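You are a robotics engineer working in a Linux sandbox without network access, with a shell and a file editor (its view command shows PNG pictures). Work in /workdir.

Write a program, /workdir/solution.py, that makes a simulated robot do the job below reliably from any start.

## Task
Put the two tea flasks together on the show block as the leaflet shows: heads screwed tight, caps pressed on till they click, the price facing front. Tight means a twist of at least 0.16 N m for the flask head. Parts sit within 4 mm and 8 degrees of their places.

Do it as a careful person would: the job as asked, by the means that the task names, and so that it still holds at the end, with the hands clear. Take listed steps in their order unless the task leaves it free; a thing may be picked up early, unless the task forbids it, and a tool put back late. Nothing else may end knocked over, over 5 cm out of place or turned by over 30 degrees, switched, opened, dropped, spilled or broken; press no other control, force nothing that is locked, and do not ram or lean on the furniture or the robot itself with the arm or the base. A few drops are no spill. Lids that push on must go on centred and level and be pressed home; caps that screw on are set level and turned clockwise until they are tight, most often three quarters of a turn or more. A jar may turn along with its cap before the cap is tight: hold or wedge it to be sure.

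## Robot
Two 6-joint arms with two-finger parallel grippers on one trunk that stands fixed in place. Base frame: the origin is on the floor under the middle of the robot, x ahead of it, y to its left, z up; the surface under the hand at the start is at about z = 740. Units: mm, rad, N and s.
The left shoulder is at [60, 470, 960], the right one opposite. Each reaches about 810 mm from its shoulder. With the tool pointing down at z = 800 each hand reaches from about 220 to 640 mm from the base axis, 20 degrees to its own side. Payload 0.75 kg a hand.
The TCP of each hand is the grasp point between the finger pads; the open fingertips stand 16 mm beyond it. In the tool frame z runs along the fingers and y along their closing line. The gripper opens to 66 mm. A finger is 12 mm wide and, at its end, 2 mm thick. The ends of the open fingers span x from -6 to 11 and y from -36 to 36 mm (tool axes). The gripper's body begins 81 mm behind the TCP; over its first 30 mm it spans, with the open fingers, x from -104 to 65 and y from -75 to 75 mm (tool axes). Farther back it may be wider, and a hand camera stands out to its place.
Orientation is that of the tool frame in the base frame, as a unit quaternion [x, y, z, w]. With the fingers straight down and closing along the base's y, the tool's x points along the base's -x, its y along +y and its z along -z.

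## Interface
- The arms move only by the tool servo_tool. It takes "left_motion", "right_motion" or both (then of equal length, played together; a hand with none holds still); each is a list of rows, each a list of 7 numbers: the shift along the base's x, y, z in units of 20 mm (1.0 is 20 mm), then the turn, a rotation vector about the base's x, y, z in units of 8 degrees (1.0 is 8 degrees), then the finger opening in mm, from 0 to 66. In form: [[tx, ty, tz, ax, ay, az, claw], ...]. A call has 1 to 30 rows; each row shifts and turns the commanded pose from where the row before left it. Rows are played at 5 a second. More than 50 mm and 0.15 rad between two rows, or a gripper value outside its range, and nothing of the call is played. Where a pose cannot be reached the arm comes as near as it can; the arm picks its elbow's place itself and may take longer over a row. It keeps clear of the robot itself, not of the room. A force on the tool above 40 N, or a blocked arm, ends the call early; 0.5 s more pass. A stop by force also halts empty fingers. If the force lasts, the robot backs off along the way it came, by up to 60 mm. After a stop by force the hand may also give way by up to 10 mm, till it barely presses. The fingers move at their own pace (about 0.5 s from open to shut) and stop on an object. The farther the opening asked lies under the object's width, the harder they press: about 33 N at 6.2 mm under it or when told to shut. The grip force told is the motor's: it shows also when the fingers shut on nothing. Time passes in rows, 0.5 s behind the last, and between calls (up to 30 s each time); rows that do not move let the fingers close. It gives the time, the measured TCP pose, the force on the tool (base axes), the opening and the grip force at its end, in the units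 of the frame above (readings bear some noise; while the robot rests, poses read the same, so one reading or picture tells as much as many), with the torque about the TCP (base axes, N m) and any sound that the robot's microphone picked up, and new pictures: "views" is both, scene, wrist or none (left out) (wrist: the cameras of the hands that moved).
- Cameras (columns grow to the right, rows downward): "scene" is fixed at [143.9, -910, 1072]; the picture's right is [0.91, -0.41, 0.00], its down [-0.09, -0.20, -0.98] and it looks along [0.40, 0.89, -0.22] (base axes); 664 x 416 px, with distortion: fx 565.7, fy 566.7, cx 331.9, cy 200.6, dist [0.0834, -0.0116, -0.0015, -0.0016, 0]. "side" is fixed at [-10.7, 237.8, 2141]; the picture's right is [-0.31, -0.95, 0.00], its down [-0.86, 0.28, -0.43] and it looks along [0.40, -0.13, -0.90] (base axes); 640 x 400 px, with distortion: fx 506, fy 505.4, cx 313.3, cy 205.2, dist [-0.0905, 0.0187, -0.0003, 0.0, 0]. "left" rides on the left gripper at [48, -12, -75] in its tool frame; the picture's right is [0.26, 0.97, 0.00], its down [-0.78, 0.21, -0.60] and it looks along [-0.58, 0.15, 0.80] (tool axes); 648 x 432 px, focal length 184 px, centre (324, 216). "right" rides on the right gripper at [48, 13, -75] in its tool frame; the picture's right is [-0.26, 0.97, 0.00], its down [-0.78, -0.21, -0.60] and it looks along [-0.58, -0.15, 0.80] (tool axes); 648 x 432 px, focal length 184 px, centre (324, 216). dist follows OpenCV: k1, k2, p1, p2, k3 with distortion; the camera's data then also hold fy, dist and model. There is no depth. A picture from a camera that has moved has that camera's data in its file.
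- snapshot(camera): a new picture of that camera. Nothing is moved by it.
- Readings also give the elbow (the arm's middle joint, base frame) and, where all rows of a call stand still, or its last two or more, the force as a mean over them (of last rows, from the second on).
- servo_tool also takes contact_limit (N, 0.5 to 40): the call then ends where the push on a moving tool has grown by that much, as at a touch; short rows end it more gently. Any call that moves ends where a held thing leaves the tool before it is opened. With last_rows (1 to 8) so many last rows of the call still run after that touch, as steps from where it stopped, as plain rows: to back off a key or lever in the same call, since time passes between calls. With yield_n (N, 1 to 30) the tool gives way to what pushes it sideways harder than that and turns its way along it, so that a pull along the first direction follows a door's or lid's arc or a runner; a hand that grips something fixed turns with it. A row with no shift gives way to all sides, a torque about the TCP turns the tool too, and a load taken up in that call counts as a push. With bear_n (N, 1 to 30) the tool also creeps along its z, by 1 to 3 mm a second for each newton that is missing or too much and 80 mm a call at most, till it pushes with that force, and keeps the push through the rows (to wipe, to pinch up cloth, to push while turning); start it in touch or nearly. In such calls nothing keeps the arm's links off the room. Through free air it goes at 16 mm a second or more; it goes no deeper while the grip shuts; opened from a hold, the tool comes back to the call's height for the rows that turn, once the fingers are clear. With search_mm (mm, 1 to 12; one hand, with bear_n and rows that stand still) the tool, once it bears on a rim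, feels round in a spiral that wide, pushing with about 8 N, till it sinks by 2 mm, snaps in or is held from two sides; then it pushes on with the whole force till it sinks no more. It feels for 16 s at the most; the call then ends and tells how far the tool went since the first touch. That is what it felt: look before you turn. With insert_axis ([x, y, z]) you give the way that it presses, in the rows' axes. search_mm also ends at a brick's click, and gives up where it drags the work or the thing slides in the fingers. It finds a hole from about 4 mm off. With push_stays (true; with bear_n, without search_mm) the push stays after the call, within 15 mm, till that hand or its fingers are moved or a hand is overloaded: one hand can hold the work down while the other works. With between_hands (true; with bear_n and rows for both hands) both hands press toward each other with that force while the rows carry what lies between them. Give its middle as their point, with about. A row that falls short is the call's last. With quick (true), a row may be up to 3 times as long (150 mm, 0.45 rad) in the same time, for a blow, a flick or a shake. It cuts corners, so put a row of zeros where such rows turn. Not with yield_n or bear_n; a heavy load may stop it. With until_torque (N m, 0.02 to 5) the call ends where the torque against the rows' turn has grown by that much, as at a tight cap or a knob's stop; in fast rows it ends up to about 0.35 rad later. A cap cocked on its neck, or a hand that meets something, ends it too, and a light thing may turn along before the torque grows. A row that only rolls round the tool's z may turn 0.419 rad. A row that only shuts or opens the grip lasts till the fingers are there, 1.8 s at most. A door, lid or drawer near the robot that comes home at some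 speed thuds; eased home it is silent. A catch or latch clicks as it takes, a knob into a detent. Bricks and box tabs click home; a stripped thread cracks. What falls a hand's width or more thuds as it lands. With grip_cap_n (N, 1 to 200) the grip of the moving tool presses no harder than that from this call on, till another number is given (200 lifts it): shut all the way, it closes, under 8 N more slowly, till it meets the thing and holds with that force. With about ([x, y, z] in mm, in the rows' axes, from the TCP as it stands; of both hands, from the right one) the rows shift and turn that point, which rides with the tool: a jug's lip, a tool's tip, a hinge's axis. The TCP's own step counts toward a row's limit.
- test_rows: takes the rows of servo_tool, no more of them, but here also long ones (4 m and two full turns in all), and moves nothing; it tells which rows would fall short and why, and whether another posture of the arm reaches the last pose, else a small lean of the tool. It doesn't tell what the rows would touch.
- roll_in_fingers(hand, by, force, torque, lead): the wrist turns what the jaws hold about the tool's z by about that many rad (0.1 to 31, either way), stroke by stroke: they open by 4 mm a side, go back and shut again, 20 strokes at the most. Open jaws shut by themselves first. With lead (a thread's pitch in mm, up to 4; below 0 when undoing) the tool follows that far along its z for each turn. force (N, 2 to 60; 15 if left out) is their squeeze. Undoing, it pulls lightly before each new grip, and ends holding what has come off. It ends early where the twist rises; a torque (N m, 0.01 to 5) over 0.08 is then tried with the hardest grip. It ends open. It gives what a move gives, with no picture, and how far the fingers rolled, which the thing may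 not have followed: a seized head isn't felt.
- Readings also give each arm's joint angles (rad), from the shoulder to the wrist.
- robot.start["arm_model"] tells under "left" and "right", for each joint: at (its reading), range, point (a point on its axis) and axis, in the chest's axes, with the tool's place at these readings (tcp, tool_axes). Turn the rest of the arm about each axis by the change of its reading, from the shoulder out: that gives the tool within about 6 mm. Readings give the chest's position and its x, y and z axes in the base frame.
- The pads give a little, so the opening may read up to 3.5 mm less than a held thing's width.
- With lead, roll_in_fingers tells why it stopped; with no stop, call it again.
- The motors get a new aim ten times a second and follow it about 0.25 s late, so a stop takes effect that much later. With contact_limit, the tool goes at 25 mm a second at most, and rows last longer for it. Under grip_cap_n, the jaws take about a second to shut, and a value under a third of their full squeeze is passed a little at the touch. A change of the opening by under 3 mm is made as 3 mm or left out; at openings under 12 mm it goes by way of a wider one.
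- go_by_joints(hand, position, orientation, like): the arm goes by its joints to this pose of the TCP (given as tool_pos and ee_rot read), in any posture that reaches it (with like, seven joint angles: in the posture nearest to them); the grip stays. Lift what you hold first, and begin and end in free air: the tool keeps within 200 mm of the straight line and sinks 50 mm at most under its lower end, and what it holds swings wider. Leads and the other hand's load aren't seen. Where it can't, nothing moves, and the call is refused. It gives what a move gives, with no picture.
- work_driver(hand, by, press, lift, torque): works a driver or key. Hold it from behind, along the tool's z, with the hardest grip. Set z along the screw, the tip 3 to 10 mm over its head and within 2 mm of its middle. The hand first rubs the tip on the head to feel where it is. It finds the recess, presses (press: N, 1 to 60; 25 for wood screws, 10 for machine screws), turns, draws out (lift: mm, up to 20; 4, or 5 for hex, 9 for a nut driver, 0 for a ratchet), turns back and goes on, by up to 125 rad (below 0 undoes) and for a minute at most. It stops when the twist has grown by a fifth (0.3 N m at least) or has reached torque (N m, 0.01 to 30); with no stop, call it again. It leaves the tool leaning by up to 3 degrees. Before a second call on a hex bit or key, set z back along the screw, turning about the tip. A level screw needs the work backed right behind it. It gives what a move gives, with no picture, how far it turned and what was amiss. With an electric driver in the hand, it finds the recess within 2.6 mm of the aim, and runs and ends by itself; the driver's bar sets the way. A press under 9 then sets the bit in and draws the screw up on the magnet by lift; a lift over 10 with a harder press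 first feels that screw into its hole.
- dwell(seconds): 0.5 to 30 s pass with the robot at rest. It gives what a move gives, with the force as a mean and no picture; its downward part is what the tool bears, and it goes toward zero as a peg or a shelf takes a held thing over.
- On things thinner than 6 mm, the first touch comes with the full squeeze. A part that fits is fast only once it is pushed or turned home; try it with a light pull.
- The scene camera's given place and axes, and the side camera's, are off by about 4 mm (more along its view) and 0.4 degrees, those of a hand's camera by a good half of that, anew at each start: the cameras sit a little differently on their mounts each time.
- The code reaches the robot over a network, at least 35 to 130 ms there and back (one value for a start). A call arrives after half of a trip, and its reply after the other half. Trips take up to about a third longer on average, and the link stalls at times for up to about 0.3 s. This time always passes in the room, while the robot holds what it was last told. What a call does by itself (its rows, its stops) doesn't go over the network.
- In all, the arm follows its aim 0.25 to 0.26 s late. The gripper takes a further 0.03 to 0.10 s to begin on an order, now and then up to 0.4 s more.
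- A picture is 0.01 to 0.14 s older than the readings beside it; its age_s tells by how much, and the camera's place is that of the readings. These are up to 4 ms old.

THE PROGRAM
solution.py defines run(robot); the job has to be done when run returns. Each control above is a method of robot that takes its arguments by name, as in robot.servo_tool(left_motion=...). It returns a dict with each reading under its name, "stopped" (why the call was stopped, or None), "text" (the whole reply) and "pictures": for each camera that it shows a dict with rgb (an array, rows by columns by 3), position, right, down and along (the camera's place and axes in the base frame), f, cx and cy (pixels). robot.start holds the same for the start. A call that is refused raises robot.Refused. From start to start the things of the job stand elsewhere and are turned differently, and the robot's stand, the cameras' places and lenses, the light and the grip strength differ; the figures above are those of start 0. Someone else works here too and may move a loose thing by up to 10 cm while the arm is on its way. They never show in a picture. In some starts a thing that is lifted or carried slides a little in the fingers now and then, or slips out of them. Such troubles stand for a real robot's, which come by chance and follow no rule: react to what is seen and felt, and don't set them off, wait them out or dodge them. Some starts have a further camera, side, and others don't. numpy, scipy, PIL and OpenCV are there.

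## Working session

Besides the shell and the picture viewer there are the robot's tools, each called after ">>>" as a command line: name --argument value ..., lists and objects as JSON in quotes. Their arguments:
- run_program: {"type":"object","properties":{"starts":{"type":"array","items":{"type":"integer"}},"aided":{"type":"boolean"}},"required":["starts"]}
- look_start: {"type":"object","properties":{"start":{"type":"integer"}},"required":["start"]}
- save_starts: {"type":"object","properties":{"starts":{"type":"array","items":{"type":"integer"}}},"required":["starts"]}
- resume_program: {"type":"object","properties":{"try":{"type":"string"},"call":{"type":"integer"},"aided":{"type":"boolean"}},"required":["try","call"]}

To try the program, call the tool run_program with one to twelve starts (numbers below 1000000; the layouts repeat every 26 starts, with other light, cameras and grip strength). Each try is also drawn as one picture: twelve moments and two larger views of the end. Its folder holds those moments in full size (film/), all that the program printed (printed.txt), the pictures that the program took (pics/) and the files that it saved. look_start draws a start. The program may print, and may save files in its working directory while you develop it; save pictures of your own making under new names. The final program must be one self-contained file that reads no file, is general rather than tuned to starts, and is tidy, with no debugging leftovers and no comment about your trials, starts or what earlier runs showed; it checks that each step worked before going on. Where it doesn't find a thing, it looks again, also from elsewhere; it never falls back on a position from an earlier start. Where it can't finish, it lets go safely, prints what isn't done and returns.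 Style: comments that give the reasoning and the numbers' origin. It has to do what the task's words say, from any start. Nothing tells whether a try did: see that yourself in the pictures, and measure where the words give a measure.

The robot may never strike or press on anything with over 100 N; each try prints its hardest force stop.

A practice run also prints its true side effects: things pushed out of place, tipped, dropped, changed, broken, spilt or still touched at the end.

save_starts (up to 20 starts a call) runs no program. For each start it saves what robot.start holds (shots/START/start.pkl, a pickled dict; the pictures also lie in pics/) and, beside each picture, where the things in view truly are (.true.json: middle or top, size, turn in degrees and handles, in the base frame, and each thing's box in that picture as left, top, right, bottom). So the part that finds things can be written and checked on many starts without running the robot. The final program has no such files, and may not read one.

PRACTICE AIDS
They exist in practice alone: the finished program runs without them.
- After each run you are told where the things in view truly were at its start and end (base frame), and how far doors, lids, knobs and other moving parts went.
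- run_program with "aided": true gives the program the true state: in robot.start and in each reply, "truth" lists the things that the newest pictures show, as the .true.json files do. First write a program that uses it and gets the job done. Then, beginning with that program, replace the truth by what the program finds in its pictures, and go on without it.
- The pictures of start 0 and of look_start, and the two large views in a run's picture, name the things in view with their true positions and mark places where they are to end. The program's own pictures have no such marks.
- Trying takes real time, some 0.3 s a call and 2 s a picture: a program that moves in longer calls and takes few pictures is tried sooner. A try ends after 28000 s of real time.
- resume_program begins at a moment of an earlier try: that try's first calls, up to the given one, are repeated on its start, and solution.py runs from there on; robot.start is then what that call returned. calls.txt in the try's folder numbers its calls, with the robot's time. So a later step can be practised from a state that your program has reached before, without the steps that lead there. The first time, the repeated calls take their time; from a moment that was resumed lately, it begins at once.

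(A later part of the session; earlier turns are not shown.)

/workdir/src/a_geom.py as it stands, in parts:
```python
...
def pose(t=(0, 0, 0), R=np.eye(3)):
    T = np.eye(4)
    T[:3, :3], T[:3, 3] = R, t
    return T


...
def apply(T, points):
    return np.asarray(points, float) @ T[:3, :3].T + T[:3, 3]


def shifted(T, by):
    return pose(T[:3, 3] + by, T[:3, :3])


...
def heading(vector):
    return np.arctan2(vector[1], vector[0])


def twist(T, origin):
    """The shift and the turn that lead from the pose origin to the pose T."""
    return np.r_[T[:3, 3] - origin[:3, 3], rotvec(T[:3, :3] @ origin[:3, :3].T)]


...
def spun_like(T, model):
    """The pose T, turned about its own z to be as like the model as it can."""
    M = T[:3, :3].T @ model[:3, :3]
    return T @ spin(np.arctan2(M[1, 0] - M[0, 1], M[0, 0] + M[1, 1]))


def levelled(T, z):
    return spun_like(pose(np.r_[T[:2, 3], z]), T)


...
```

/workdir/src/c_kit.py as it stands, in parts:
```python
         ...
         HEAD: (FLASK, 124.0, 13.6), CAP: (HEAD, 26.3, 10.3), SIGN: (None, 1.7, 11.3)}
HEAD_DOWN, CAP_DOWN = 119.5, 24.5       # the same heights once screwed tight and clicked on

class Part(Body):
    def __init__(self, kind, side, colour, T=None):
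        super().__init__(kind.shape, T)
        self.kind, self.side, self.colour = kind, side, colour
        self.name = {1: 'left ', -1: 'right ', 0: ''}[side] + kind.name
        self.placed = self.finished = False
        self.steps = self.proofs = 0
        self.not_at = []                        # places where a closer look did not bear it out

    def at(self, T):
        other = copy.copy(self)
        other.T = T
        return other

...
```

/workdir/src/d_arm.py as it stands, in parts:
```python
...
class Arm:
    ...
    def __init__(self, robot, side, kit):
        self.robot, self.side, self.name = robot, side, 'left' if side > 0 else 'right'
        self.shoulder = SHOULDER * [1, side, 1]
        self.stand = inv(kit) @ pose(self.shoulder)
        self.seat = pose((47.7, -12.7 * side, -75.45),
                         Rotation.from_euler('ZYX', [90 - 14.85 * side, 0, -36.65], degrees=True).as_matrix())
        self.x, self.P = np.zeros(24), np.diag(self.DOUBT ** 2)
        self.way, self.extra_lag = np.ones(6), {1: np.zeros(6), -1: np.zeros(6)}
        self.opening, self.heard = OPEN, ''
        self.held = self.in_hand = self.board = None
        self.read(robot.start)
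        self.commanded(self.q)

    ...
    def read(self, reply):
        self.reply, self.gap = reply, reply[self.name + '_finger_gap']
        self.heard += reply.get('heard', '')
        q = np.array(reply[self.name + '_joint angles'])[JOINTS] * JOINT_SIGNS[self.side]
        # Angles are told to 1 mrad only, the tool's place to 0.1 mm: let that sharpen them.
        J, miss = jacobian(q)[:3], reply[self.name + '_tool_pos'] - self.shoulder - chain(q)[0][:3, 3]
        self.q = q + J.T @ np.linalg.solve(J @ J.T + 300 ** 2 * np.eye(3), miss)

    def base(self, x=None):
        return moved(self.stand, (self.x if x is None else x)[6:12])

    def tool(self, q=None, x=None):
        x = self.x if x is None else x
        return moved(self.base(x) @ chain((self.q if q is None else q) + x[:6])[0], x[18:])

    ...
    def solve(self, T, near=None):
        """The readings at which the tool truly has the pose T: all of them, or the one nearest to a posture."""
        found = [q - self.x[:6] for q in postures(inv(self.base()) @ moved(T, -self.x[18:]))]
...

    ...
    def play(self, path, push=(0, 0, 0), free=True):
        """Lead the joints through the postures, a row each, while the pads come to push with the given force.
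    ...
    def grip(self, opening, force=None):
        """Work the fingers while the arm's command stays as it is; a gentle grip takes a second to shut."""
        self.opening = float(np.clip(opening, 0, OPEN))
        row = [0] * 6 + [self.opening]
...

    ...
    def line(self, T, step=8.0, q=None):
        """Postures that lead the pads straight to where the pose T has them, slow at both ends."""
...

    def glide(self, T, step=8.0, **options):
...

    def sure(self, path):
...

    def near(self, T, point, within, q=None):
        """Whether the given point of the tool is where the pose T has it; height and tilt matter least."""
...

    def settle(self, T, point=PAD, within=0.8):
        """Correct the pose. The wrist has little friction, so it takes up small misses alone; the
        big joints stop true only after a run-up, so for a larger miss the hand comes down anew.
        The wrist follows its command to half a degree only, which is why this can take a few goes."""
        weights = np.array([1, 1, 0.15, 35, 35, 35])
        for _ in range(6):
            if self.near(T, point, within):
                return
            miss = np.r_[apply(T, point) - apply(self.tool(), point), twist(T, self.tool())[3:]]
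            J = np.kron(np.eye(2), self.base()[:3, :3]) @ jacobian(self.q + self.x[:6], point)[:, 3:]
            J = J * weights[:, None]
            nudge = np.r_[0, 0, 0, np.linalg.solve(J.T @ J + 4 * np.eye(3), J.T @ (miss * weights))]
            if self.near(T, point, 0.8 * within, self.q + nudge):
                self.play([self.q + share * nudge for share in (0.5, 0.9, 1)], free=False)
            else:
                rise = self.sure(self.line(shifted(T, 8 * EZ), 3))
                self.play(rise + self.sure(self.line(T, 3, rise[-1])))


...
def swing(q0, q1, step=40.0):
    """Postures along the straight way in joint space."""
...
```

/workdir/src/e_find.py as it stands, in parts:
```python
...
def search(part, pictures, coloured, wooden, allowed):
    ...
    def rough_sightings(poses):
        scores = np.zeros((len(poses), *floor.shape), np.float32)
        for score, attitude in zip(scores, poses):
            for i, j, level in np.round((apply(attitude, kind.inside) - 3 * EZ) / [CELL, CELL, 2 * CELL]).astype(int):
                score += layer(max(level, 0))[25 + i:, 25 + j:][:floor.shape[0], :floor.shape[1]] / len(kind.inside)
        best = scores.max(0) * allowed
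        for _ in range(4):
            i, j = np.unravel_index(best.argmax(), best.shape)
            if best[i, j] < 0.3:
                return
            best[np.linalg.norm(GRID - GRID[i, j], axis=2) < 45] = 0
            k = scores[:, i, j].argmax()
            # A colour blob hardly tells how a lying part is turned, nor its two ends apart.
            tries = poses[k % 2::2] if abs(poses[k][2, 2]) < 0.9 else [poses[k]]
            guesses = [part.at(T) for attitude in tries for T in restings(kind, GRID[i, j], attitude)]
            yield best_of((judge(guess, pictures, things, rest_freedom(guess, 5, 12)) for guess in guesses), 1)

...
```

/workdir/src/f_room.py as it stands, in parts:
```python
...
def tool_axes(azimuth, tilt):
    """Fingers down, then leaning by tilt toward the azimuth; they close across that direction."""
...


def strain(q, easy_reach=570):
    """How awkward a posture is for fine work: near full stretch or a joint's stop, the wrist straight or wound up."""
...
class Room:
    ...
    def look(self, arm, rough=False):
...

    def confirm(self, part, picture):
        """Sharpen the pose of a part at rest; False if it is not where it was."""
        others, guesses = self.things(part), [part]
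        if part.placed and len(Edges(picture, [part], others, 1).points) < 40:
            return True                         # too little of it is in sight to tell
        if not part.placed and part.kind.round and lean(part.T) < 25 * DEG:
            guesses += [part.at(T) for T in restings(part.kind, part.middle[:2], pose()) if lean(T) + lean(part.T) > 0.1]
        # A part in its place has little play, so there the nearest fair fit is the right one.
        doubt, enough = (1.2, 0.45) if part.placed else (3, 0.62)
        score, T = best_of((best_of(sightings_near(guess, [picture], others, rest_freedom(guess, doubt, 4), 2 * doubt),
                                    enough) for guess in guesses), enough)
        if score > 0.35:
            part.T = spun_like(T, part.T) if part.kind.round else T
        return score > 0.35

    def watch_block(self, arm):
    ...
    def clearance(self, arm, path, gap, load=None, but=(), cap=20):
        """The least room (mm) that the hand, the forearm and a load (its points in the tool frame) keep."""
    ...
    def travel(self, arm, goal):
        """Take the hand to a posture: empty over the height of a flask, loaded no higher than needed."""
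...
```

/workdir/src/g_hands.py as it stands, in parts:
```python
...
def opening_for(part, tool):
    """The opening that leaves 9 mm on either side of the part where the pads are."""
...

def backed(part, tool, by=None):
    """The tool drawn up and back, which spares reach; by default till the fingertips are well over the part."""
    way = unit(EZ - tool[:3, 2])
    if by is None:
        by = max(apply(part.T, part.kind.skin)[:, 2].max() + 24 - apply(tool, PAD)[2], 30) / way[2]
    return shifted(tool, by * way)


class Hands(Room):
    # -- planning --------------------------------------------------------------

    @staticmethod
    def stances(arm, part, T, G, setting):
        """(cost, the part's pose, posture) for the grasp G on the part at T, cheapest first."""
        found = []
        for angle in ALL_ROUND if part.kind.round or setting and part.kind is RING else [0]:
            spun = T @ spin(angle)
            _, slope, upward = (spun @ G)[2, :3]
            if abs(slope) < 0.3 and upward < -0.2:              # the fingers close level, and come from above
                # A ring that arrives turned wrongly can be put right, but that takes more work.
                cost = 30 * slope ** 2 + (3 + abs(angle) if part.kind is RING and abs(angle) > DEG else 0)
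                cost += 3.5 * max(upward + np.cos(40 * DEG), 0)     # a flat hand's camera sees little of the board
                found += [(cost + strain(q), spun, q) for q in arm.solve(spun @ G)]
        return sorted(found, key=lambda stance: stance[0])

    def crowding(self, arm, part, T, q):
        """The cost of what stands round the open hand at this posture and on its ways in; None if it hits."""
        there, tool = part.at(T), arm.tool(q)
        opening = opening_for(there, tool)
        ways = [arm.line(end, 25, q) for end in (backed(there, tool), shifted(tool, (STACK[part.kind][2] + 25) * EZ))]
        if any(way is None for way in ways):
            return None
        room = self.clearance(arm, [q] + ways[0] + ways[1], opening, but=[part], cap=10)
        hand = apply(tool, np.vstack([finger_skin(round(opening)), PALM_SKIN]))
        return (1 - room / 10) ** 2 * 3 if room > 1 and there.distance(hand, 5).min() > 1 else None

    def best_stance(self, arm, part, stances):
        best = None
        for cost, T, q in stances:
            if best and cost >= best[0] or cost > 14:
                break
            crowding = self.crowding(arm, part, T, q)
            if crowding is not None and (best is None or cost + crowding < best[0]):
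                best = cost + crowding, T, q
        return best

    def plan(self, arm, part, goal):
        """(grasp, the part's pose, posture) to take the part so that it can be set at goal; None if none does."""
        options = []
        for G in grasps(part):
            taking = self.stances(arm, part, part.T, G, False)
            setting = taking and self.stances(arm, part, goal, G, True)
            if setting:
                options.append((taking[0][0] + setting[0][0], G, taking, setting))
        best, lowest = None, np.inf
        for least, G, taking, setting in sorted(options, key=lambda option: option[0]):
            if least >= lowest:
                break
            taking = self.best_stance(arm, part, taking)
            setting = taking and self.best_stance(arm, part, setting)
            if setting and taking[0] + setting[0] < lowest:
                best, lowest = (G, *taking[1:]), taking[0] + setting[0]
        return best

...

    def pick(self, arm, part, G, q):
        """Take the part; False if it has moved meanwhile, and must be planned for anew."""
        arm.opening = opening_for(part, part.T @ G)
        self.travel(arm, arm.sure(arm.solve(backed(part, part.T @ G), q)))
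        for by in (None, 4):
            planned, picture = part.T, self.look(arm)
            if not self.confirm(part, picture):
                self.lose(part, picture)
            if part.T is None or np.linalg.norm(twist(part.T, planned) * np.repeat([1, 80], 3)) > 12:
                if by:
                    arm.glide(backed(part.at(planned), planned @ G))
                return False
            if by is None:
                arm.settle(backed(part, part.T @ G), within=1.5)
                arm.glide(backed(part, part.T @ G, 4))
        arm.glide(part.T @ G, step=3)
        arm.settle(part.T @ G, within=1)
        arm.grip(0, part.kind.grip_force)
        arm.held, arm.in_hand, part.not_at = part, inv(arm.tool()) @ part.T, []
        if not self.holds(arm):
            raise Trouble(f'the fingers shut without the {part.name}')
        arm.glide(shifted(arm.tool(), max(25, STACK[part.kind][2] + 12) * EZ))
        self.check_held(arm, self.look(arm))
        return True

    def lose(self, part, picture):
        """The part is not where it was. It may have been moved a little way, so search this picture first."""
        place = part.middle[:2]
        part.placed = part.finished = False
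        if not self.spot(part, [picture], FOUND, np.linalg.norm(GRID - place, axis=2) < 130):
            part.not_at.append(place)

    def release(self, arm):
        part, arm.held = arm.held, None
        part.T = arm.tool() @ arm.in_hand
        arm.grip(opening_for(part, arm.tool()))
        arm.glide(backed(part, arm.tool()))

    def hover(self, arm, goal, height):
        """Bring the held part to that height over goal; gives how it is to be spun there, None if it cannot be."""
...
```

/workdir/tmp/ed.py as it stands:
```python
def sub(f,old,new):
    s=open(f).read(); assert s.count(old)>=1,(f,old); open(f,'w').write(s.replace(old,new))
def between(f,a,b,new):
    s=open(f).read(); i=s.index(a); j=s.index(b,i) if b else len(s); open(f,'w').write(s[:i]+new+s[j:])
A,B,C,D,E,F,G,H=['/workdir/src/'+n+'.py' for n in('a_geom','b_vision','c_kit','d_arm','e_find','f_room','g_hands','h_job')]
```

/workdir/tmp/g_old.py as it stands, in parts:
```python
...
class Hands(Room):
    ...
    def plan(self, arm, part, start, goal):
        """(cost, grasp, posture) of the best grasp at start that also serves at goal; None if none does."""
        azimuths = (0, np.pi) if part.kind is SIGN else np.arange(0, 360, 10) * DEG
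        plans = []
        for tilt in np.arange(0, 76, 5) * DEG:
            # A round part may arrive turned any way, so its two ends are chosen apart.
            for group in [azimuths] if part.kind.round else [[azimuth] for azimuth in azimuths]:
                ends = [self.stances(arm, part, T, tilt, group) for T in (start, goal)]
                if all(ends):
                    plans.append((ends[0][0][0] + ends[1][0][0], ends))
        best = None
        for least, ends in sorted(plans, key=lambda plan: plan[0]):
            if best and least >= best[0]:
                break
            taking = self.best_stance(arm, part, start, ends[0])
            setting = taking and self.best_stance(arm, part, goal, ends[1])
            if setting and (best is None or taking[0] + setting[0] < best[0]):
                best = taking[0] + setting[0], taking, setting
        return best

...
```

```bash
cd /workdir && cp -r src src_bak_027 && cat > tmp/e1.py <<'EOF'
exec(open('/workdir/tmp/ed.py').read())
# ---- kit
sub(C,"HEAD_DOWN, CAP_DOWN = 119.5, 24.5       # the same heights once screwed tight and clicked on",
"""HEAD_TRAVEL, CAP_TRAVEL = 4.5, 1.8      # how much farther they sink till screwed tight and clicked on
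PITCH = 3.0""")
sub(C,"""        self.placed = self.finished = False
        self.steps = self.proofs = 0
""","""        self.steps = 0
        self.unplace()
""")
sub(C,"""    def at(self, T):""","""    def unplace(self):
        self.placed = self.finished = self.tight = False
        self.sunk = 0.0

    def at(self, T):""")
# ---- arm
sub(D,"        self.held = self.in_hand = self.board = None\n","        self.held = self.in_hand = self.board = None\n        self.shunned = []                       # postures in which the present part gave trouble\n")
sub(D,"        for _ in range(6):\n            if self.near(T, point, within):","        for _ in range(4):\n            if self.near(T, point, within):")
# ---- room
sub(F,"""    def confirm(self, part, picture):
        \"\"\"Sharpen the pose of a part at rest; False if it is not where it was.\"\"\"
""","""    def inspect(self, arm, point):
        \"\"\"A picture of that point, from as near and as steeply above as the arm manages with ease.\"\"\"
        options, ahead = [], heading(point - arm.base()[:3, 3])
        for aside, rise, distance, tilt in itertools.product((0, -25, 25), (55, 45, 35), (190, 230, 300), (15, 30)):
            R = tool_axes(ahead + aside * DEG, tilt * DEG)
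            eye = point - distance * rot((ahead + aside * DEG) * EZ) @ rot(rise * DEG * EY) @ EX
            options += [(strain(q, 560) + distance / 50 - rise / 10 + abs(aside) / 25 - tilt / 30, q)
                        for q in arm.solve(pose(eye - R @ arm.seat[:3, 3], R))]
        options.sort(key=lambda option: option[0])
        arm.opening = OPEN
        self.travel(arm, arm.sure(next((q for _, q in options if self.clearance(arm, [q], OPEN) > 16), None)))
        return self.look(arm)

    def confirm(self, part, picture):
        \"\"\"Sharpen the pose of a part at rest; False if it is not where it was.\"\"\"
""")
sub(F,"""        if score > 0.35:
            part.T = spun_like(T, part.T) if part.kind.round else T
""","""        if score > 0.35:
            T = levelled(T, part.T[2, 3]) if part.placed else T
            part.T = spun_like(T, part.T) if part.kind.round else T
""")
# ---- hands
between(G,"def backed(part","\n\nclass Hands","""def backed(tool, by):
    \"\"\"The tool drawn up by that much, and back, which spares reach.\"\"\"
    way = EZ - tool[:3, 2]
    return shifted(tool, by * way / way[2])


def clear_of(part, tool, over=26):
    \"\"\"The tool backed off till its pads are that high over the part; the fingertips hang 9 mm lower.\"\"\"
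    return backed(tool, max(apply(part.T, part.kind.skin)[:, 2].max() - apply(tool, PAD)[2], 4) + over)
""")
sub(G,"found += [(cost + strain(q), spun, q) for q in arm.solve(spun @ G)]","""found += [(cost + strain(q) + 2 * sum(np.abs(q - other).max() < 0.2 for other in arm.shunned), spun, q)
                          for q in arm.solve(spun @ G)]""")
sub(G,"(backed(there, tool), shifted","(clear_of(there, tool), shifted")
sub(G,"""        \"\"\"(grasp, the part's pose, posture) to take the part so that it can be set at goal; None if none does.\"\"\"""",
"""        \"\"\"(cost, grasp, the part's pose, posture) to take the part so that it can be set at goal, or None.\"\"\"""")
sub(G,"        best, lowest = None, np.inf\n","        best = None\n")
sub(G,"            if least >= lowest:\n","            if best and least >= best[0]:\n")
sub(G,"""            if setting and taking[0] + setting[0] < lowest:
                best, lowest = (G, *taking[1:]), taking[0] + setting[0]
""","""            if setting and (best is None or taking[0] + setting[0] < best[0]):
                best = taking[0] + setting[0], G, *taking[1:]
""")
between(G,"    def pick(self","        arm.grip(0, part.kind.grip_force)","""    def pick(self, arm, part, plan):
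        \"\"\"Take the part, looking thrice on the way in; False if it has moved, and must be planned for anew.\"\"\"
        _, G, part.T, q = plan

        def stays():
            planned, picture = part.T, self.look(arm)
            if not self.confirm(part, picture):
                self.lose(part, picture)
            if part.T is not None and np.linalg.norm(twist(part.T, planned) * np.repeat([1, 80], 3)) < 12:
                return True
            self.withdraw(arm, part.at(planned))
            return False

        arm.opening = opening_for(part, part.T @ G)
        self.travel(arm, arm.sure(arm.solve(clear_of(part, part.T @ G), q)))
        if not stays():
            return False
        arm.glide(clear_of(part, part.T @ G, 15), step=4)
        if not stays():
            return False
        arm.settle(clear_of(part, part.T @ G, 15), within=1.2)
        arm.glide(backed(part.T @ G, 4), step=6)
        if not stays():
            return False
        arm.glide(part.T @ G, step=3)
        arm.settle(part.T @ G, within=1.3)
""")
sub(G,"""        arm.glide(shifted(arm.tool(), max(25, STACK[part.kind][2] + 12) * EZ))
""","""        part.unplace()
        self.lift(arm, shifted(arm.tool(), max(25, STACK[part.kind][2] + 12) * EZ))
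""")
sub(G,"        part.placed = part.finished = False\n        if not self.spot","        if not self.spot")
sub(G,"""        arm.glide(backed(part, arm.tool()))

""","""        self.withdraw(arm, part)

    def withdraw(self, arm, part):
        if self.clearance(arm, [arm.q], arm.opening) < 20 or part.distance(apply(arm.tool(), [PAD]), 60)[0] < 25:
            self.lift(arm, clear_of(part, arm.tool()))

    @staticmethod
    def lift(arm, T):
        \"\"\"Go up to the pose T; where the reach runs out, swing up about the shoulder instead.\"\"\"
        angle = (T[2, 3] - arm.tool()[2, 3]) / np.linalg.norm((T - arm.base())[:2, 3])
        arm.play(arm.line(T) or swing(arm.q, arm.q - angle * np.eye(6)[1], 8))

""")
EOF
python3 tmp/e1.py; grep -n "backed(" src/*.py
```

```text
src/g_hands.py:32:def backed(tool, by):
src/g_hands.py:40:    return backed(tool, max(apply(part.T, part.kind.skin)[:, 2].max() - apply(tool, PAD)[2], 4) + over)
src/g_hands.py:174:        arm.glide(backed(part.T @ G, 4), step=6)
src/h_job.py:145:                arm.glide(backed(part, arm.tool()))
src/h_job.py:146:            self.travel(arm, arm.sure(arm.solve(backed(part, T), q)))
src/h_job.py:150:            arm.settle(backed(part, T), within=1.5)
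src/h_job.py:203:                    arm.glide(backed(flask, arm.tool()))
src/h_job.py:226:                arm.glide(backed(head, arm.tool()))
src/h_job.py:315:                arm.glide(backed(None, arm.tool(), 45))
```

```bash
cd /workdir; wc -l src/*.py; cat src/g_hands.py
```

```text
   89 src/a_geom.py
  296 src/b_vision.py
  105 src/c_kit.py
  336 src/d_arm.py
  154 src/e_find.py
  210 src/f_room.py
  237 src/g_hands.py
  341 src/h_job.py
 1768 total


# ----------------------------------------------------------------------------
# Taking a part and setting it down.
# ----------------------------------------------------------------------------
ALL_ROUND = np.arange(-180, 180, 10) * DEG


def grasp(height, azimuth, tilt, point=PAD):
    """The tool's pose in a part's frame, with the pads on either side of its axis."""
    R = tool_axes(azimuth, tilt)
    return pose(height * EZ - R @ point, R)


def grasps(part):
    """The ways to hold a part. A round one is spun to suit instead; the fingers must miss a ring's loop."""
    azimuths = {RING: [a for a in ALL_ROUND if abs(np.sin(a)) < 0.8], SIGN: [0, np.pi]}.get(part.kind, [0])
    if lean(part.T) < 45 * DEG:
        heights, tilts = [part.kind.grip_height], range(0, 76, 5)
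    else:                               # a fallen strainer's rim may lie out of reach, and its foot within
        heights, tilts = [part.kind.grip_height] + [15] * (part.kind is STRAINER), range(0, 176, 5)
    return [grasp(height, azimuth, tilt * DEG) for height in heights for azimuth in azimuths for tilt in tilts]


def opening_for(part, tool):
    """The opening that leaves 9 mm on either side of the part where the pads are."""
    height = apply(inv(part.T) @ tool, PAD)[2]
    widths = [2 * outer for _, outer, low, high in part.shape.tubes if low - 12 < height < high + 12]
    return min(OPEN, max(widths, default=part.kind.width) + 18)


def backed(tool, by):
    """The tool drawn up by that much, and back, which spares reach."""
    way = EZ - tool[:3, 2]
    return shifted(tool, by * way / way[2])


def clear_of(part, tool, over=26):
    """The tool backed off till its pads are that high over the part; the fingertips hang 9 mm lower."""
    return backed(tool, max(apply(part.T, part.kind.skin)[:, 2].max() - apply(tool, PAD)[2], 4) + over)


class Hands(Room):
    # -- planning --------------------------------------------------------------

    @staticmethod
    def stances(arm, part, T, G, setting):
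        """(cost, the part's pose, posture) for the grasp G on the part at T, cheapest first."""
        found = []
        for angle in ALL_ROUND if part.kind.round or setting and part.kind is RING else [0]:
            spun = T @ spin(angle)
            _, slope, upward = (spun @ G)[2, :3]
            if abs(slope) < 0.3 and upward < -0.2:              # the fingers close level, and come from above
                # A ring that arrives turned wrongly can be put right, but that takes more work.
                cost = 30 * slope ** 2 + (3 + abs(angle) if part.kind is RING and abs(angle) > DEG else 0)
                cost += 3.5 * max(upward + np.cos(40 * DEG), 0)     # a flat hand's camera sees little of the board
                found += [(cost + strain(q) + 2 * sum(np.abs(q - other).max() < 0.2 for other in arm.shunned), spun, q)
                          for q in arm.solve(spun @ G)]
        return sorted(found, key=lambda stance: stance[0])

    def crowding(self, arm, part, T, q):
        """The cost of what stands round the open hand at this posture and on its ways in; None if it hits."""
        there, tool = part.at(T), arm.tool(q)
        opening = opening_for(there, tool)
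        ways = [arm.line(end, 25, q) for end in (clear_of(there, tool), shifted(tool, (STACK[part.kind][2] + 25) * EZ))]
        if any(way is None for way in ways):
            return None
        room = self.clearance(arm, [q] + ways[0] + ways[1], opening, but=[part], cap=10)
        hand = apply(tool, np.vstack([finger_skin(round(opening)), PALM_SKIN]))
        return (1 - room / 10) ** 2 * 3 if room > 1 and there.distance(hand, 5).min() > 1 else None

    def best_stance(self, arm, part, stances):
        best = None
        for cost, T, q in stances:
            if best and cost >= best[0] or cost > 14:
                break
            crowding = self.crowding(arm, part, T, q)
            if crowding is not None and (best is None or cost + crowding < best[0]):
                best = cost + crowding, T, q
        return best

    def plan(self, arm, part, goal):
        """(cost, grasp, the part's pose, posture) to take the part so that it can be set at goal, or None."""
        options = []
        for G in grasps(part):
            taking = self.stances(arm, part, part.T, G, False)
            setting = taking and self.stances(arm, part, goal, G, True)
            if setting:
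                options.append((taking[0][0] + setting[0][0], G, taking, setting))
        best = None
        for least, G, taking, setting in sorted(options, key=lambda option: option[0]):
            if best and least >= best[0]:
                break
            taking = self.best_stance(arm, part, taking)
            setting = taking and self.best_stance(arm, part, setting)
            if setting and (best is None or taking[0] + setting[0] < best[0]):
                best = taking[0] + setting[0], G, *taking[1:]
        return best

    def free_places(self, part, arms):
        """A few roomy, level places within easy reach of these arms."""
        xy = GRID[::5, ::5].reshape(-1, 2)
        xy = xy[(np.abs(beyond(xy, BOARD_X, BOARD_Y).max(1)) > 40) & (beyond(xy, BLOCK_X, BLOCK_Y).max(1) > 45)
                & (np.abs(xy[:, 1]) < BOARD_Y[1])]
        points = np.c_[xy, floor_under(xy) + 5]
        room = np.min([body.distance(points, 100) for body in self.things(part)], 0)
        cost = (100 - room) / 15 + np.max([np.abs(np.linalg.norm(xy - a.base()[:2, 3], axis=1) - 460) for a in arms], 0) / 30
        cost += np.maximum(beyond(xy, BOARD_X, BOARD_Y).max(1), 0) / 50
        for _ in range(3):
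            place = xy[cost.argmin()]
            cost[np.linalg.norm(xy - place, axis=1) < 70] = np.inf
            yield place

    def rests(self, part, arms):
        """Poses in which a part can be put aside: standing if that can be done, else lying."""
        places = list(self.free_places(part, arms))
        for poses, xy in itertools.product(attitudes(part.kind), places):
            for attitude in poses[::2]:
                yield pose(np.r_[xy, floor_under(xy)]) @ attitude

    # -- the part in the fingers -----------------------------------------------

    def check_held(self, arm, picture):
        """Measure how the part sits in the fingers: it can slide and swivel between the pads."""
        part, tool = arm.held, arm.tool()
        if not self.holds(arm):
            raise Trouble(f'the {part.name} is not in the fingers')
        others, pad = self.things(part), apply(tool, PAD)
        free = freedom((2, 0.6, 2), (1, 3, 1), tool[:3, :3])
        forward = np.cross(tool[:3, 1], EZ)
        slides = [(0, 0, 0)] + sorted(itertools.product((0, -5, 5, -10, -16), (0, -5, 5), (0, -12, 12)),
                                      key=lambda s: np.linalg.norm(np.multiply(s, (1, 1.2, 0.6))))
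        guesses = (shifted(turned(part.T, swivel * DEG * tool[:3, 1], pad), down * EZ + ahead * forward)
                   for down, ahead, swivel in slides)
        sightings = (judge(part.at(T), [picture], others, free, pad, outlines_first)
                     for T in guesses for outlines_first in (False, True))
        # Threads and rims offer false edges, so a slide has to earn its place.
        sightings = ((score - 0.008 * np.linalg.norm(T[:3, 3] - part.T[:3, 3]), T) for score, T in sightings)
        score, T = best_of(itertools.islice(sightings, 6), 0.66)
        if score < 0.55:
            score, T = best_of(itertools.chain([(score, T)], sightings), 0.55)
        if score < 0.35:
            raise Trouble(f'the {part.name} sits oddly in the fingers')
        arm.in_hand = inv(tool) @ (spun_like(T, part.T) if part.kind.round else T)

    @staticmethod
    def holds(arm):
        """Fingers that are told to shut stay apart only on a thing."""
        return arm.opening == 0 and arm.gap > 0.6 * arm.held.kind.width

    # -- taking and setting ----------------------------------------------------

    def pick(self, arm, part, plan):
        """Take the part, looking thrice on the way in; False if it has moved, and must be planned for anew."""
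        _, G, part.T, q = plan

        def stays():
            planned, picture = part.T, self.look(arm)
            if not self.confirm(part, picture):
                self.lose(part, picture)
            if part.T is not None and np.linalg.norm(twist(part.T, planned) * np.repeat([1, 80], 3)) < 12:
                return True
            self.withdraw(arm, part.at(planned))
            return False

        arm.opening = opening_for(part, part.T @ G)
        self.travel(arm, arm.sure(arm.solve(clear_of(part, part.T @ G), q)))
        if not stays():
            return False
        arm.glide(clear_of(part, part.T @ G, 15), step=4)
        if not stays():
            return False
        arm.settle(clear_of(part, part.T @ G, 15), within=1.2)
        arm.glide(backed(part.T @ G, 4), step=6)
        if not stays():
            return False
        arm.glide(part.T @ G, step=3)
        arm.settle(part.T @ G, within=1.3)
        arm.grip(0, part.kind.grip_force)
        arm.held, arm.in_hand, part.not_at = part, inv(arm.tool()) @ part.T, []
        if not self.holds(arm):
            raise Trouble(f'the fingers shut without the {part.name}')
        part.unplace()
        self.lift(arm, shifted(arm.tool(), max(25, STACK[part.kind][2] + 12) * EZ))
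        self.check_held(arm, self.look(arm))
        return True

    def lose(self, part, picture):
        """The part is not where it was. It may have been moved a little way, so search this picture first."""
        place = part.middle[:2]
        if not self.spot(part, [picture], FOUND, np.linalg.norm(GRID - place, axis=2) < 130):
            part.not_at.append(place)

    def release(self, arm):
        part, arm.held = arm.held, None
        part.T = arm.tool() @ arm.in_hand
        arm.grip(opening_for(part, arm.tool()))
        self.withdraw(arm, part)

    def withdraw(self, arm, part):
        if self.clearance(arm, [arm.q], arm.opening) < 20 or part.distance(apply(arm.tool(), [PAD]), 60)[0] < 25:
            self.lift(arm, clear_of(part, arm.tool()))

    @staticmethod
    def lift(arm, T):
        """Go up to the pose T; where the reach runs out, swing up about the shoulder instead."""
        angle = (T[2, 3] - arm.tool()[2, 3]) / np.linalg.norm((T - arm.base())[:2, 3])
        arm.play(arm.line(T) or swing(arm.q, arm.q - angle * np.eye(6)[1], 8))

    def hover(self, arm, goal, height):
        """Bring the held part to that height over goal; gives how it is to be spun there, None if it cannot be."""
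        stance = self.best_stance(arm, arm.held, self.stances(arm, arm.held, goal, inv(arm.in_hand), True))
        if stance is None:
            return None
        _, T, q = stance
        self.travel(arm, arm.sure(arm.solve(shifted(T, height * EZ) @ inv(arm.in_hand), q)))
        return inv(goal) @ T

    def set_down(self, arm, rest):
        """Put the held part on a free place; False if the way it is held does not allow that pose."""
        spun = self.hover(arm, rest, 25)
        if spun is None:
            return False
        try:
            self.check_held(arm, self.look(arm))
        except Trouble:
            if not self.holds(arm):
                raise
        arm.glide(shifted(rest @ spun, -1.5 * EZ) @ inv(arm.in_hand), step=4, free=False)
        part = arm.held
        self.release(arm)
        part.T = rest @ spun
        return True

    def put_aside(self, arm):
        if not any(self.set_down(arm, rest) for rest in self.rests(arm.held, [arm])):
            raise Trouble(f'there is no place for the {arm.held.name}')
```

```bash
cd /workdir; cat src/h_job.py
```

```text
# ----------------------------------------------------------------------------
# The job.
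# ----------------------------------------------------------------------------
FINGERTIPS = np.array([9.0, 0.0, 16.0])     # the corner of the shut fingers that touches first when they lean


class Job(Hands):
    def mate(self, part):
        return self.parts.get((STACK[part.kind][0], part.side))

    def goal(self, part):
        """Where the part belongs, by where its mate stands now. Loops point straight outward."""
        mate, height = self.mate(part), STACK[part.kind][1]
        foot = mate.T[:3, 3] if mate else apply(self.block, SEATS.get(part.side, SLOT))
        return pose(foot + height * EZ, self.block[:3, :3]) @ spin(part.side * np.pi / 2)

    # -- putting a part in its place -------------------------------------------

    def find(self, part):
        """Look for a part whose whereabouts are not known; it may be in its place after all."""
        pictures = []
        for picture in self.tour(part.side or 1):
            pictures.append(picture)
            part.T = self.goal(part)
            if self.seated(part, picture, FOUND) or part.T is not None or self.spot(part, pictures[-4:], FOUND):
                return
        if not self.spot(part, pictures, LIKELY):
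            part.not_at = []
            raise Trouble(f'the {part.name} is nowhere to be seen')

    def check_placed(self, arm, part, picture):
        """Sharpen the pose of a part in its place. Where one camera misses it, the other hand's is asked."""
        if not (self.confirm(part, picture) or self.confirm(part, self.look(self.arms[-arm.side]))):
            part.T, part.placed, part.finished = None, False, False
            raise Trouble(f'the {part.name} is not in its place')

    def fetch(self, part):
        """Take the part so that it can go to its place, or else move it to where it can be taken so."""
        goal = self.goal(part)
        own = min(self.arms.values(), key=lambda arm: np.linalg.norm(arm.base()[:3, 3] - goal[:3, 3]))
        arms = [own, self.arms[-own.side]]
        for arm in arms:
            plan = self.plan(self.use(arm.side), part, goal) if arm is own or not part.side else None
            if plan:
                part.T = plan[1]
                self.pick(arm, part, plan[0], plan[2])
                return
        start = part.T
        for arm in arms:
            for rest in self.rests(part, [own, arm]):
                plan = self.plan(arm, part, rest)
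                part.T = rest
                onward = plan and self.plan(own, part, goal)
                part.T = plan[1] if onward else start
                if onward:
                    if self.pick(self.use(arm.side), part, plan[0], plan[2]) and not self.set_down(arm, rest):
                        self.put_aside(arm)
                    return
        part.not_at.append(part.middle[:2])     # it may have been something else that was taken for it
        part.T = None
        raise Trouble(f'the {part.name} cannot be taken where it lies')

    def insert(self, arm):
        """Lower the held part into or onto its mate, by sight of both, and see that it sits."""
        part = arm.held
        mate, depth = self.mate(part), STACK[part.kind][2]
        spun = self.hover(arm, self.goal(part), depth + 25)
        if spun is None:
            return self.put_aside(arm)

        def aim(height):
            return shifted(self.goal(part) @ spun, height * EZ) @ inv(arm.in_hand)

        def measure():
            picture = self.look(arm)
            self.check_held(arm, picture)
            if mate:
                self.check_placed(arm, mate, picture)

        def left_to_go():
            return apply(arm.tool(), arm.in_hand[:3, 3])[2] - self.goal(part)[2, 3]

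        measure()
        arm.glide(aim(depth + 6), step=5)
        for _ in range(3):
            measure()
            if arm.near(aim(depth + 6), arm.in_hand[:3, 3], 0.9):
                break
            arm.settle(aim(depth + 6), arm.in_hand[:3, 3], 0.7)
        # The joints are so soft that a part which lands on the rim presses with a few newtons only.
        # The fingers on a strainer's rim would meet the neck, so that is let go just short of its seat.
        last = 2.5 if part.kind is STRAINER else -1.5
        for height in sorted({max(depth - 8, last), last}, reverse=True):
            for _ in range(2):
                arm.glide(shifted(arm.tool(), (height - left_to_go()) * EZ), step=3, free=False)
                self.check_held(arm, self.look(arm))
                if left_to_go() < max(height, 0) + 3:
                    break
            else:
                raise Trouble(f'the {part.name} does not go in')
        self.release(arm)
        part.T = self.goal(part) @ spun
        if not self.seated(part, self.look(arm)):
            raise Trouble(f'the {part.name} does not sit right')

    def seated(self, part, picture, needed=0.35):
        """Whether the part is level, centred and down on its mate; if not, it is to be taken up again."""
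        goal = self.goal(part)
        free = freedom((1.5, 1.5, 1.5), (2, 2, 0 if part.kind.round else 4))
        score, T = best_of(sightings_near(part, [picture], self.things(part), free, 4))
        off = T[:3, 3] - goal[:3, 3] if score > needed else None
        sits = off is not None and np.hypot(*off[:2]) < 3.7 and abs(off[2]) < 3 and lean(T) < 5 * DEG
        part.T = levelled(T, goal[2, 3]) if sits else None if off is None else T
        part.placed, part.finished = sits, sits and part.kind not in (RING, HEAD, CAP)
        return sits

    # -- turning ---------------------------------------------------------------

    def turning_stance(self, arm, part, height, span):
        """(tilt, middle azimuth, span, postures) for strokes about the part's axis. Friction in a stretched
        arm reads as force and would trip the 40 N stop, so the wrist keeps nearer than for other work."""
        foot, options = pose(part.T[:3, 3]), []
        ahead = heading(foot[:3, 3] - arm.base()[:3, 3])
        for tilt, aside, share in itertools.product(range(35, 81, 5), (0, -12, 12, -24, 24), (1, 0.7, 0.45)):
            poses = [foot @ grasp(height, ahead + aside * DEG + a * share * span, tilt * DEG)
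                     for a in np.linspace(0.5, -0.5, 9)]
            for path in filter(None, (arm.follow(poses, q) for q in arm.solve(poses[0]))):
                cost = max(strain(q, 548) for q in path) + 6 * (1 - share) + abs(aside) / 24
                options.append((cost, (tilt * DEG, ahead + aside * DEG, share * span, path)))
        for _, stance in sorted(options, key=lambda option: option[0]):
            if self.clearance(arm, stance[3][::2], OPEN, cap=5) > 1.5:
                return stance
        raise Trouble(f'the {arm.name} hand cannot turn the {part.name}')

    def reach_round(self, arm, part, T, q):
        """Bring the open hand to the pose T at the part: round its axis if it is there already."""
        near = np.linalg.norm(apply(arm.tool(), PAD) - apply(T, PAD)) < 15
        path = arm.line(T, 20) if near else None
        if path and np.abs(path[-1] - arm.solve(T, q)).max() < 0.01:
            arm.play(path)
        else:
            if near:
                arm.glide(backed(part, arm.tool()))
            self.travel(arm, arm.sure(arm.solve(backed(part, T), q)))
            before = part.T
            self.check_placed(arm, part, self.look(arm))
            T = shifted(T, part.T[:3, 3] - before[:3, 3])
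            arm.settle(backed(part, T), within=1.5)
            arm.glide(T)
        arm.settle(T, within=0.8)

    def stroke(self, arm, part, height, stance, angle, press):
        """Grip, turn clockwise by up to that angle while pressing down, and let go; gives the turn made."""
        tilt, middle, span, path = stance
        angle = np.clip(angle, -span, span)
        q = path[round((1 - angle / span) * 4)]
        arm.opening = OPEN
        self.reach_round(arm, part, pose(part.T[:3, 3]) @ grasp(height, middle + angle / 2, tilt), q)
        arm.grip(0, 30)
        if arm.gap < 30:
            raise Trouble(f'the fingers shut without the {part.name}')
        start = arm.tool()
        try:
            if press:
                arm.play([arm.q] * (2 + press // 5), -press * EZ, free=False)
            # Turning about the seat's own axis lets the flask work its way to the middle.
            axis = part.T[:3, 3] + (apply(self.block, SEATS[part.side]) - part.T[:3, 3]).clip(-0.7, 0.7)
            end = shifted(turned(start, -angle * EZ, part.T[:3, 3]), (axis - part.T[:3, 3]) * [1, 1, 0])
            arm.glide(end, step=16, push=-press * EZ, free=False)
            if press:
                arm.play([arm.sure(arm.solve(end, arm.q))] * 3, free=False)
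        finally:
            arm.grip(OPEN)
        return -twist(arm.tool(), start)[5]

    def see_loop(self, ring, picture):
        """Measure where the ring's loop points; False if it is not seen, as behind the flask."""
        loop, others = Part(LOOP, 0, 'yellow'), self.things(ring)
        foot = self.goal(ring)[:3, 3]
        poses = [pose(foot) @ spin(a * DEG) for a in range(0, 360, 4)]
        points = np.vstack([apply(T, LOOP.inside[:40]) for T in poses])
        yellow = picture.at(colour_votes(picture, 'yellow'), picture.project(points)) > 0.3
        votes = (np.where(yellow, 1, -0.5) * picture.sees(points, others)).reshape(len(poses), -1).sum(1)
        others.append(Body(Shape(tubes=RING.shape.tubes), poses[0]))
        score, T = best_of(judge(loop.at(poses[k]), [picture], others, freedom((0.7, 0.7, 0.7), (0, 0, 4)), foot)
                           for k in np.argsort(-votes)[:4] if votes[k] > 8)
        if score > 0.35:
            ring.T = spun_like(pose(foot), T)
        return score > 0.35

    def loop_error(self, ring):
        """How far the loop has to turn clockwise to point outward."""
        return wrap(heading(ring.T[:3, 0]) - heading(self.goal(ring)[:3, 0]))

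    def point_loop(self, arm, ring):
        """Turn the flask by its neck, and the ring with it, till the loop points outward."""
        flask, stance = self.mate(ring), None
        for _ in range(8):
            if abs(self.loop_error(ring)) < 4 * DEG:
                if stance:
                    arm.glide(backed(flask, arm.tool()))
                return
            stance = stance or self.turning_stance(arm, flask, 130.5, 60 * DEG)
            ring.T = ring.T @ spin(-self.stroke(arm, flask, 130.5, stance, self.loop_error(ring), 0))
            picture = self.look(arm)
            self.confirm(flask, picture)
            self.see_loop(ring, picture)
        raise Trouble(f'the {ring.name} does not follow its flask')

    def screw(self, arm, head):
        """Screw the head tight, then go on turning, flask and all, till the loop points outward again.

        The other hand cannot reach this seat to hold the flask, so the turning hand wedges it down.
        The flask then slips on its boot at about 0.055 N m + 8.8 mm times the press: at 22 N and
        over, a loop that follows the hand shows that the head has borne well over 0.16 N m.
        """
        flask, ring = self.mate(head), self.parts[RING, head.side]
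        light, hard = (self.turning_stance(arm, head, HEAD.grip_height, span * DEG) for span in (60, 26))
        seen, follows, press = True, False, 24
        mark, since = heading(ring.T[:3, 0]), 0
        for _ in range(50):
            error = self.loop_error(ring)
            if head.proofs >= 2 and seen and abs(error) < 3.5 * DEG:
                arm.glide(backed(head, arm.tool()))
                return
            proving = follows and seen and head.proofs < 2
            # Only ever clockwise, so as not to undo it; the last stroke aims a little short.
            angle = error % (2 * np.pi) - DEG if head.proofs >= 2 and seen else np.pi
            try:
                turn = self.stroke(arm, head, HEAD.grip_height, hard if proving else light, angle,
                                   press if proving else 2 if head.proofs >= 2 else 8)
            except Stopped:
                turn, press = 0, max(press - 1, 20)
            since += turn
            picture = self.look(arm)
            self.confirm(flask, picture)
            head.T = pose(flask.T[:3, 3] + max(head.T[2, 3] - flask.T[2, 3] - turn / 2, HEAD_DOWN) * EZ)
            self.check_placed(arm, head, picture)
            seen = self.see_loop(ring, picture)
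            if seen:
                followed = (mark - heading(ring.T[:3, 0]) + 0.3) % (2 * np.pi) - 0.3
                follows = follows or followed > 0.5 * since > 0.1
                head.proofs += proving and followed > 0.7 * turn > 0.1
                mark, since = heading(ring.T[:3, 0]), 0
        raise Trouble(f'the {head.name} does not get tight')

    # -- pressing --------------------------------------------------------------

    def click(self, arm, cap):
        """Press the cap's middle with the shut fingertips, harder and harder, till it is heard to click."""
        ahead = heading(cap.T[:3, 3] - arm.base()[:3, 3])

        def touch(azimuth, tilt, over):
            return pose(cap.T[:3, 3]) @ grasp(CAP.height + over, azimuth, tilt, FINGERTIPS)

        stances = [(strain(q, 548) + tilt / 20, ahead + aside * DEG, tilt * DEG, q)
                   for tilt in range(30, 71, 5) for aside in (0, -15, 15, -30, 30)
                   for q in arm.solve(touch(ahead + aside * DEG, tilt * DEG, 0))]
        _, azimuth, tilt, q = arm.sure(min(stances, key=lambda stance: stance[0], default=None))
        arm.opening = OPEN
        self.travel(arm, arm.sure(arm.solve(touch(azimuth, tilt, 22), q)))
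        self.check_placed(arm, cap, self.look(arm))
        arm.grip(0, 30)
        # The 40 N stop acts a quarter of a second late, so a brisk push gets some 20 N further.
        for forces, rows in ((range(12, 41, 4), 2), ([48], 5), ([62], 5)):
            arm.glide(touch(azimuth, tilt, 4))
            arm.settle(touch(azimuth, tilt, 4), FINGERTIPS, 0.8)
            arm.glide(touch(azimuth, tilt, -1), step=3, free=False)
            arm.heard, q = '', arm.q
            try:
                for force in forces:
                    if not clicked(arm):
                        arm.play([q] * rows, -force * EZ, free=False)
                arm.play([q] * 4, free=False)
            except Stopped:
                pass
            arm.glide(touch(azimuth, tilt, 22))
            if clicked(arm):
                cap.T = shifted(cap.T, (CAP_DOWN - STACK[CAP][1]) * EZ)
                return
        raise Trouble(f'the {cap.name} does not click')

    # -- the whole of it -------------------------------------------------------

    def advance(self, part):
        holder = next((arm for arm in self.arms.values() if arm.held), None)
        if holder and holder.held is not part:
            self.put_aside(holder)
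        elif holder:
            self.insert(holder)
        elif part.T is None:
            self.find(part)
        elif not part.placed:
            if part.kind is SIGN:
                self.travel(self.use(1), self.viewpoint(self.arms[1], *VIEWS[2]))
                self.watch_block(self.arms[1])
            self.fetch(part)
        else:
            {RING: self.point_loop, HEAD: self.screw, CAP: self.click}[part.kind](self.use(part.side), part)
            part.finished = True

    def recover(self):
        """Get the hands into free air after a setback, and forget the place of what has left the fingers."""
        for arm in self.arms.values():
            if arm.held and not self.holds(arm):
                arm.held.T, arm.held = None, None
            if arm.held:
                if self.clearance(arm, [arm.q], arm.gap, apply(arm.in_hand, arm.held.kind.skin)) < 10:
                    arm.glide(shifted(arm.tool(), (STACK[arm.held.kind][2] + 12) * EZ))
            elif np.abs(arm.q - self.viewpoint(arm, *VIEWS[0])).max() > 0.1:
                if arm.gap > 5:
                    arm.grip(OPEN)
                arm.glide(backed(None, arm.tool(), 45))
                arm.opening = OPEN
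                self.park(arm)
                arm.jump(self.viewpoint(arm, *VIEWS[0]))

    def work(self):
        self.survey()
        upset = False
        while part := next((p for p in self.parts.values() if not p.finished), None):
            if part.steps > 25:
                raise Trouble(f'the {part.name} failed again and again')
            part.steps += 1
            try:
                if upset:
                    upset = False
                    self.recover()
                self.advance(part)
            except Trouble as trouble:
                print(f'Trying again: {trouble}.')
                upset = True
        for arm in self.arms.values():
            arm.opening = OPEN
            self.park(arm)


def clicked(arm):
    return 'snap' in arm.heard or 'click' in arm.heard
```

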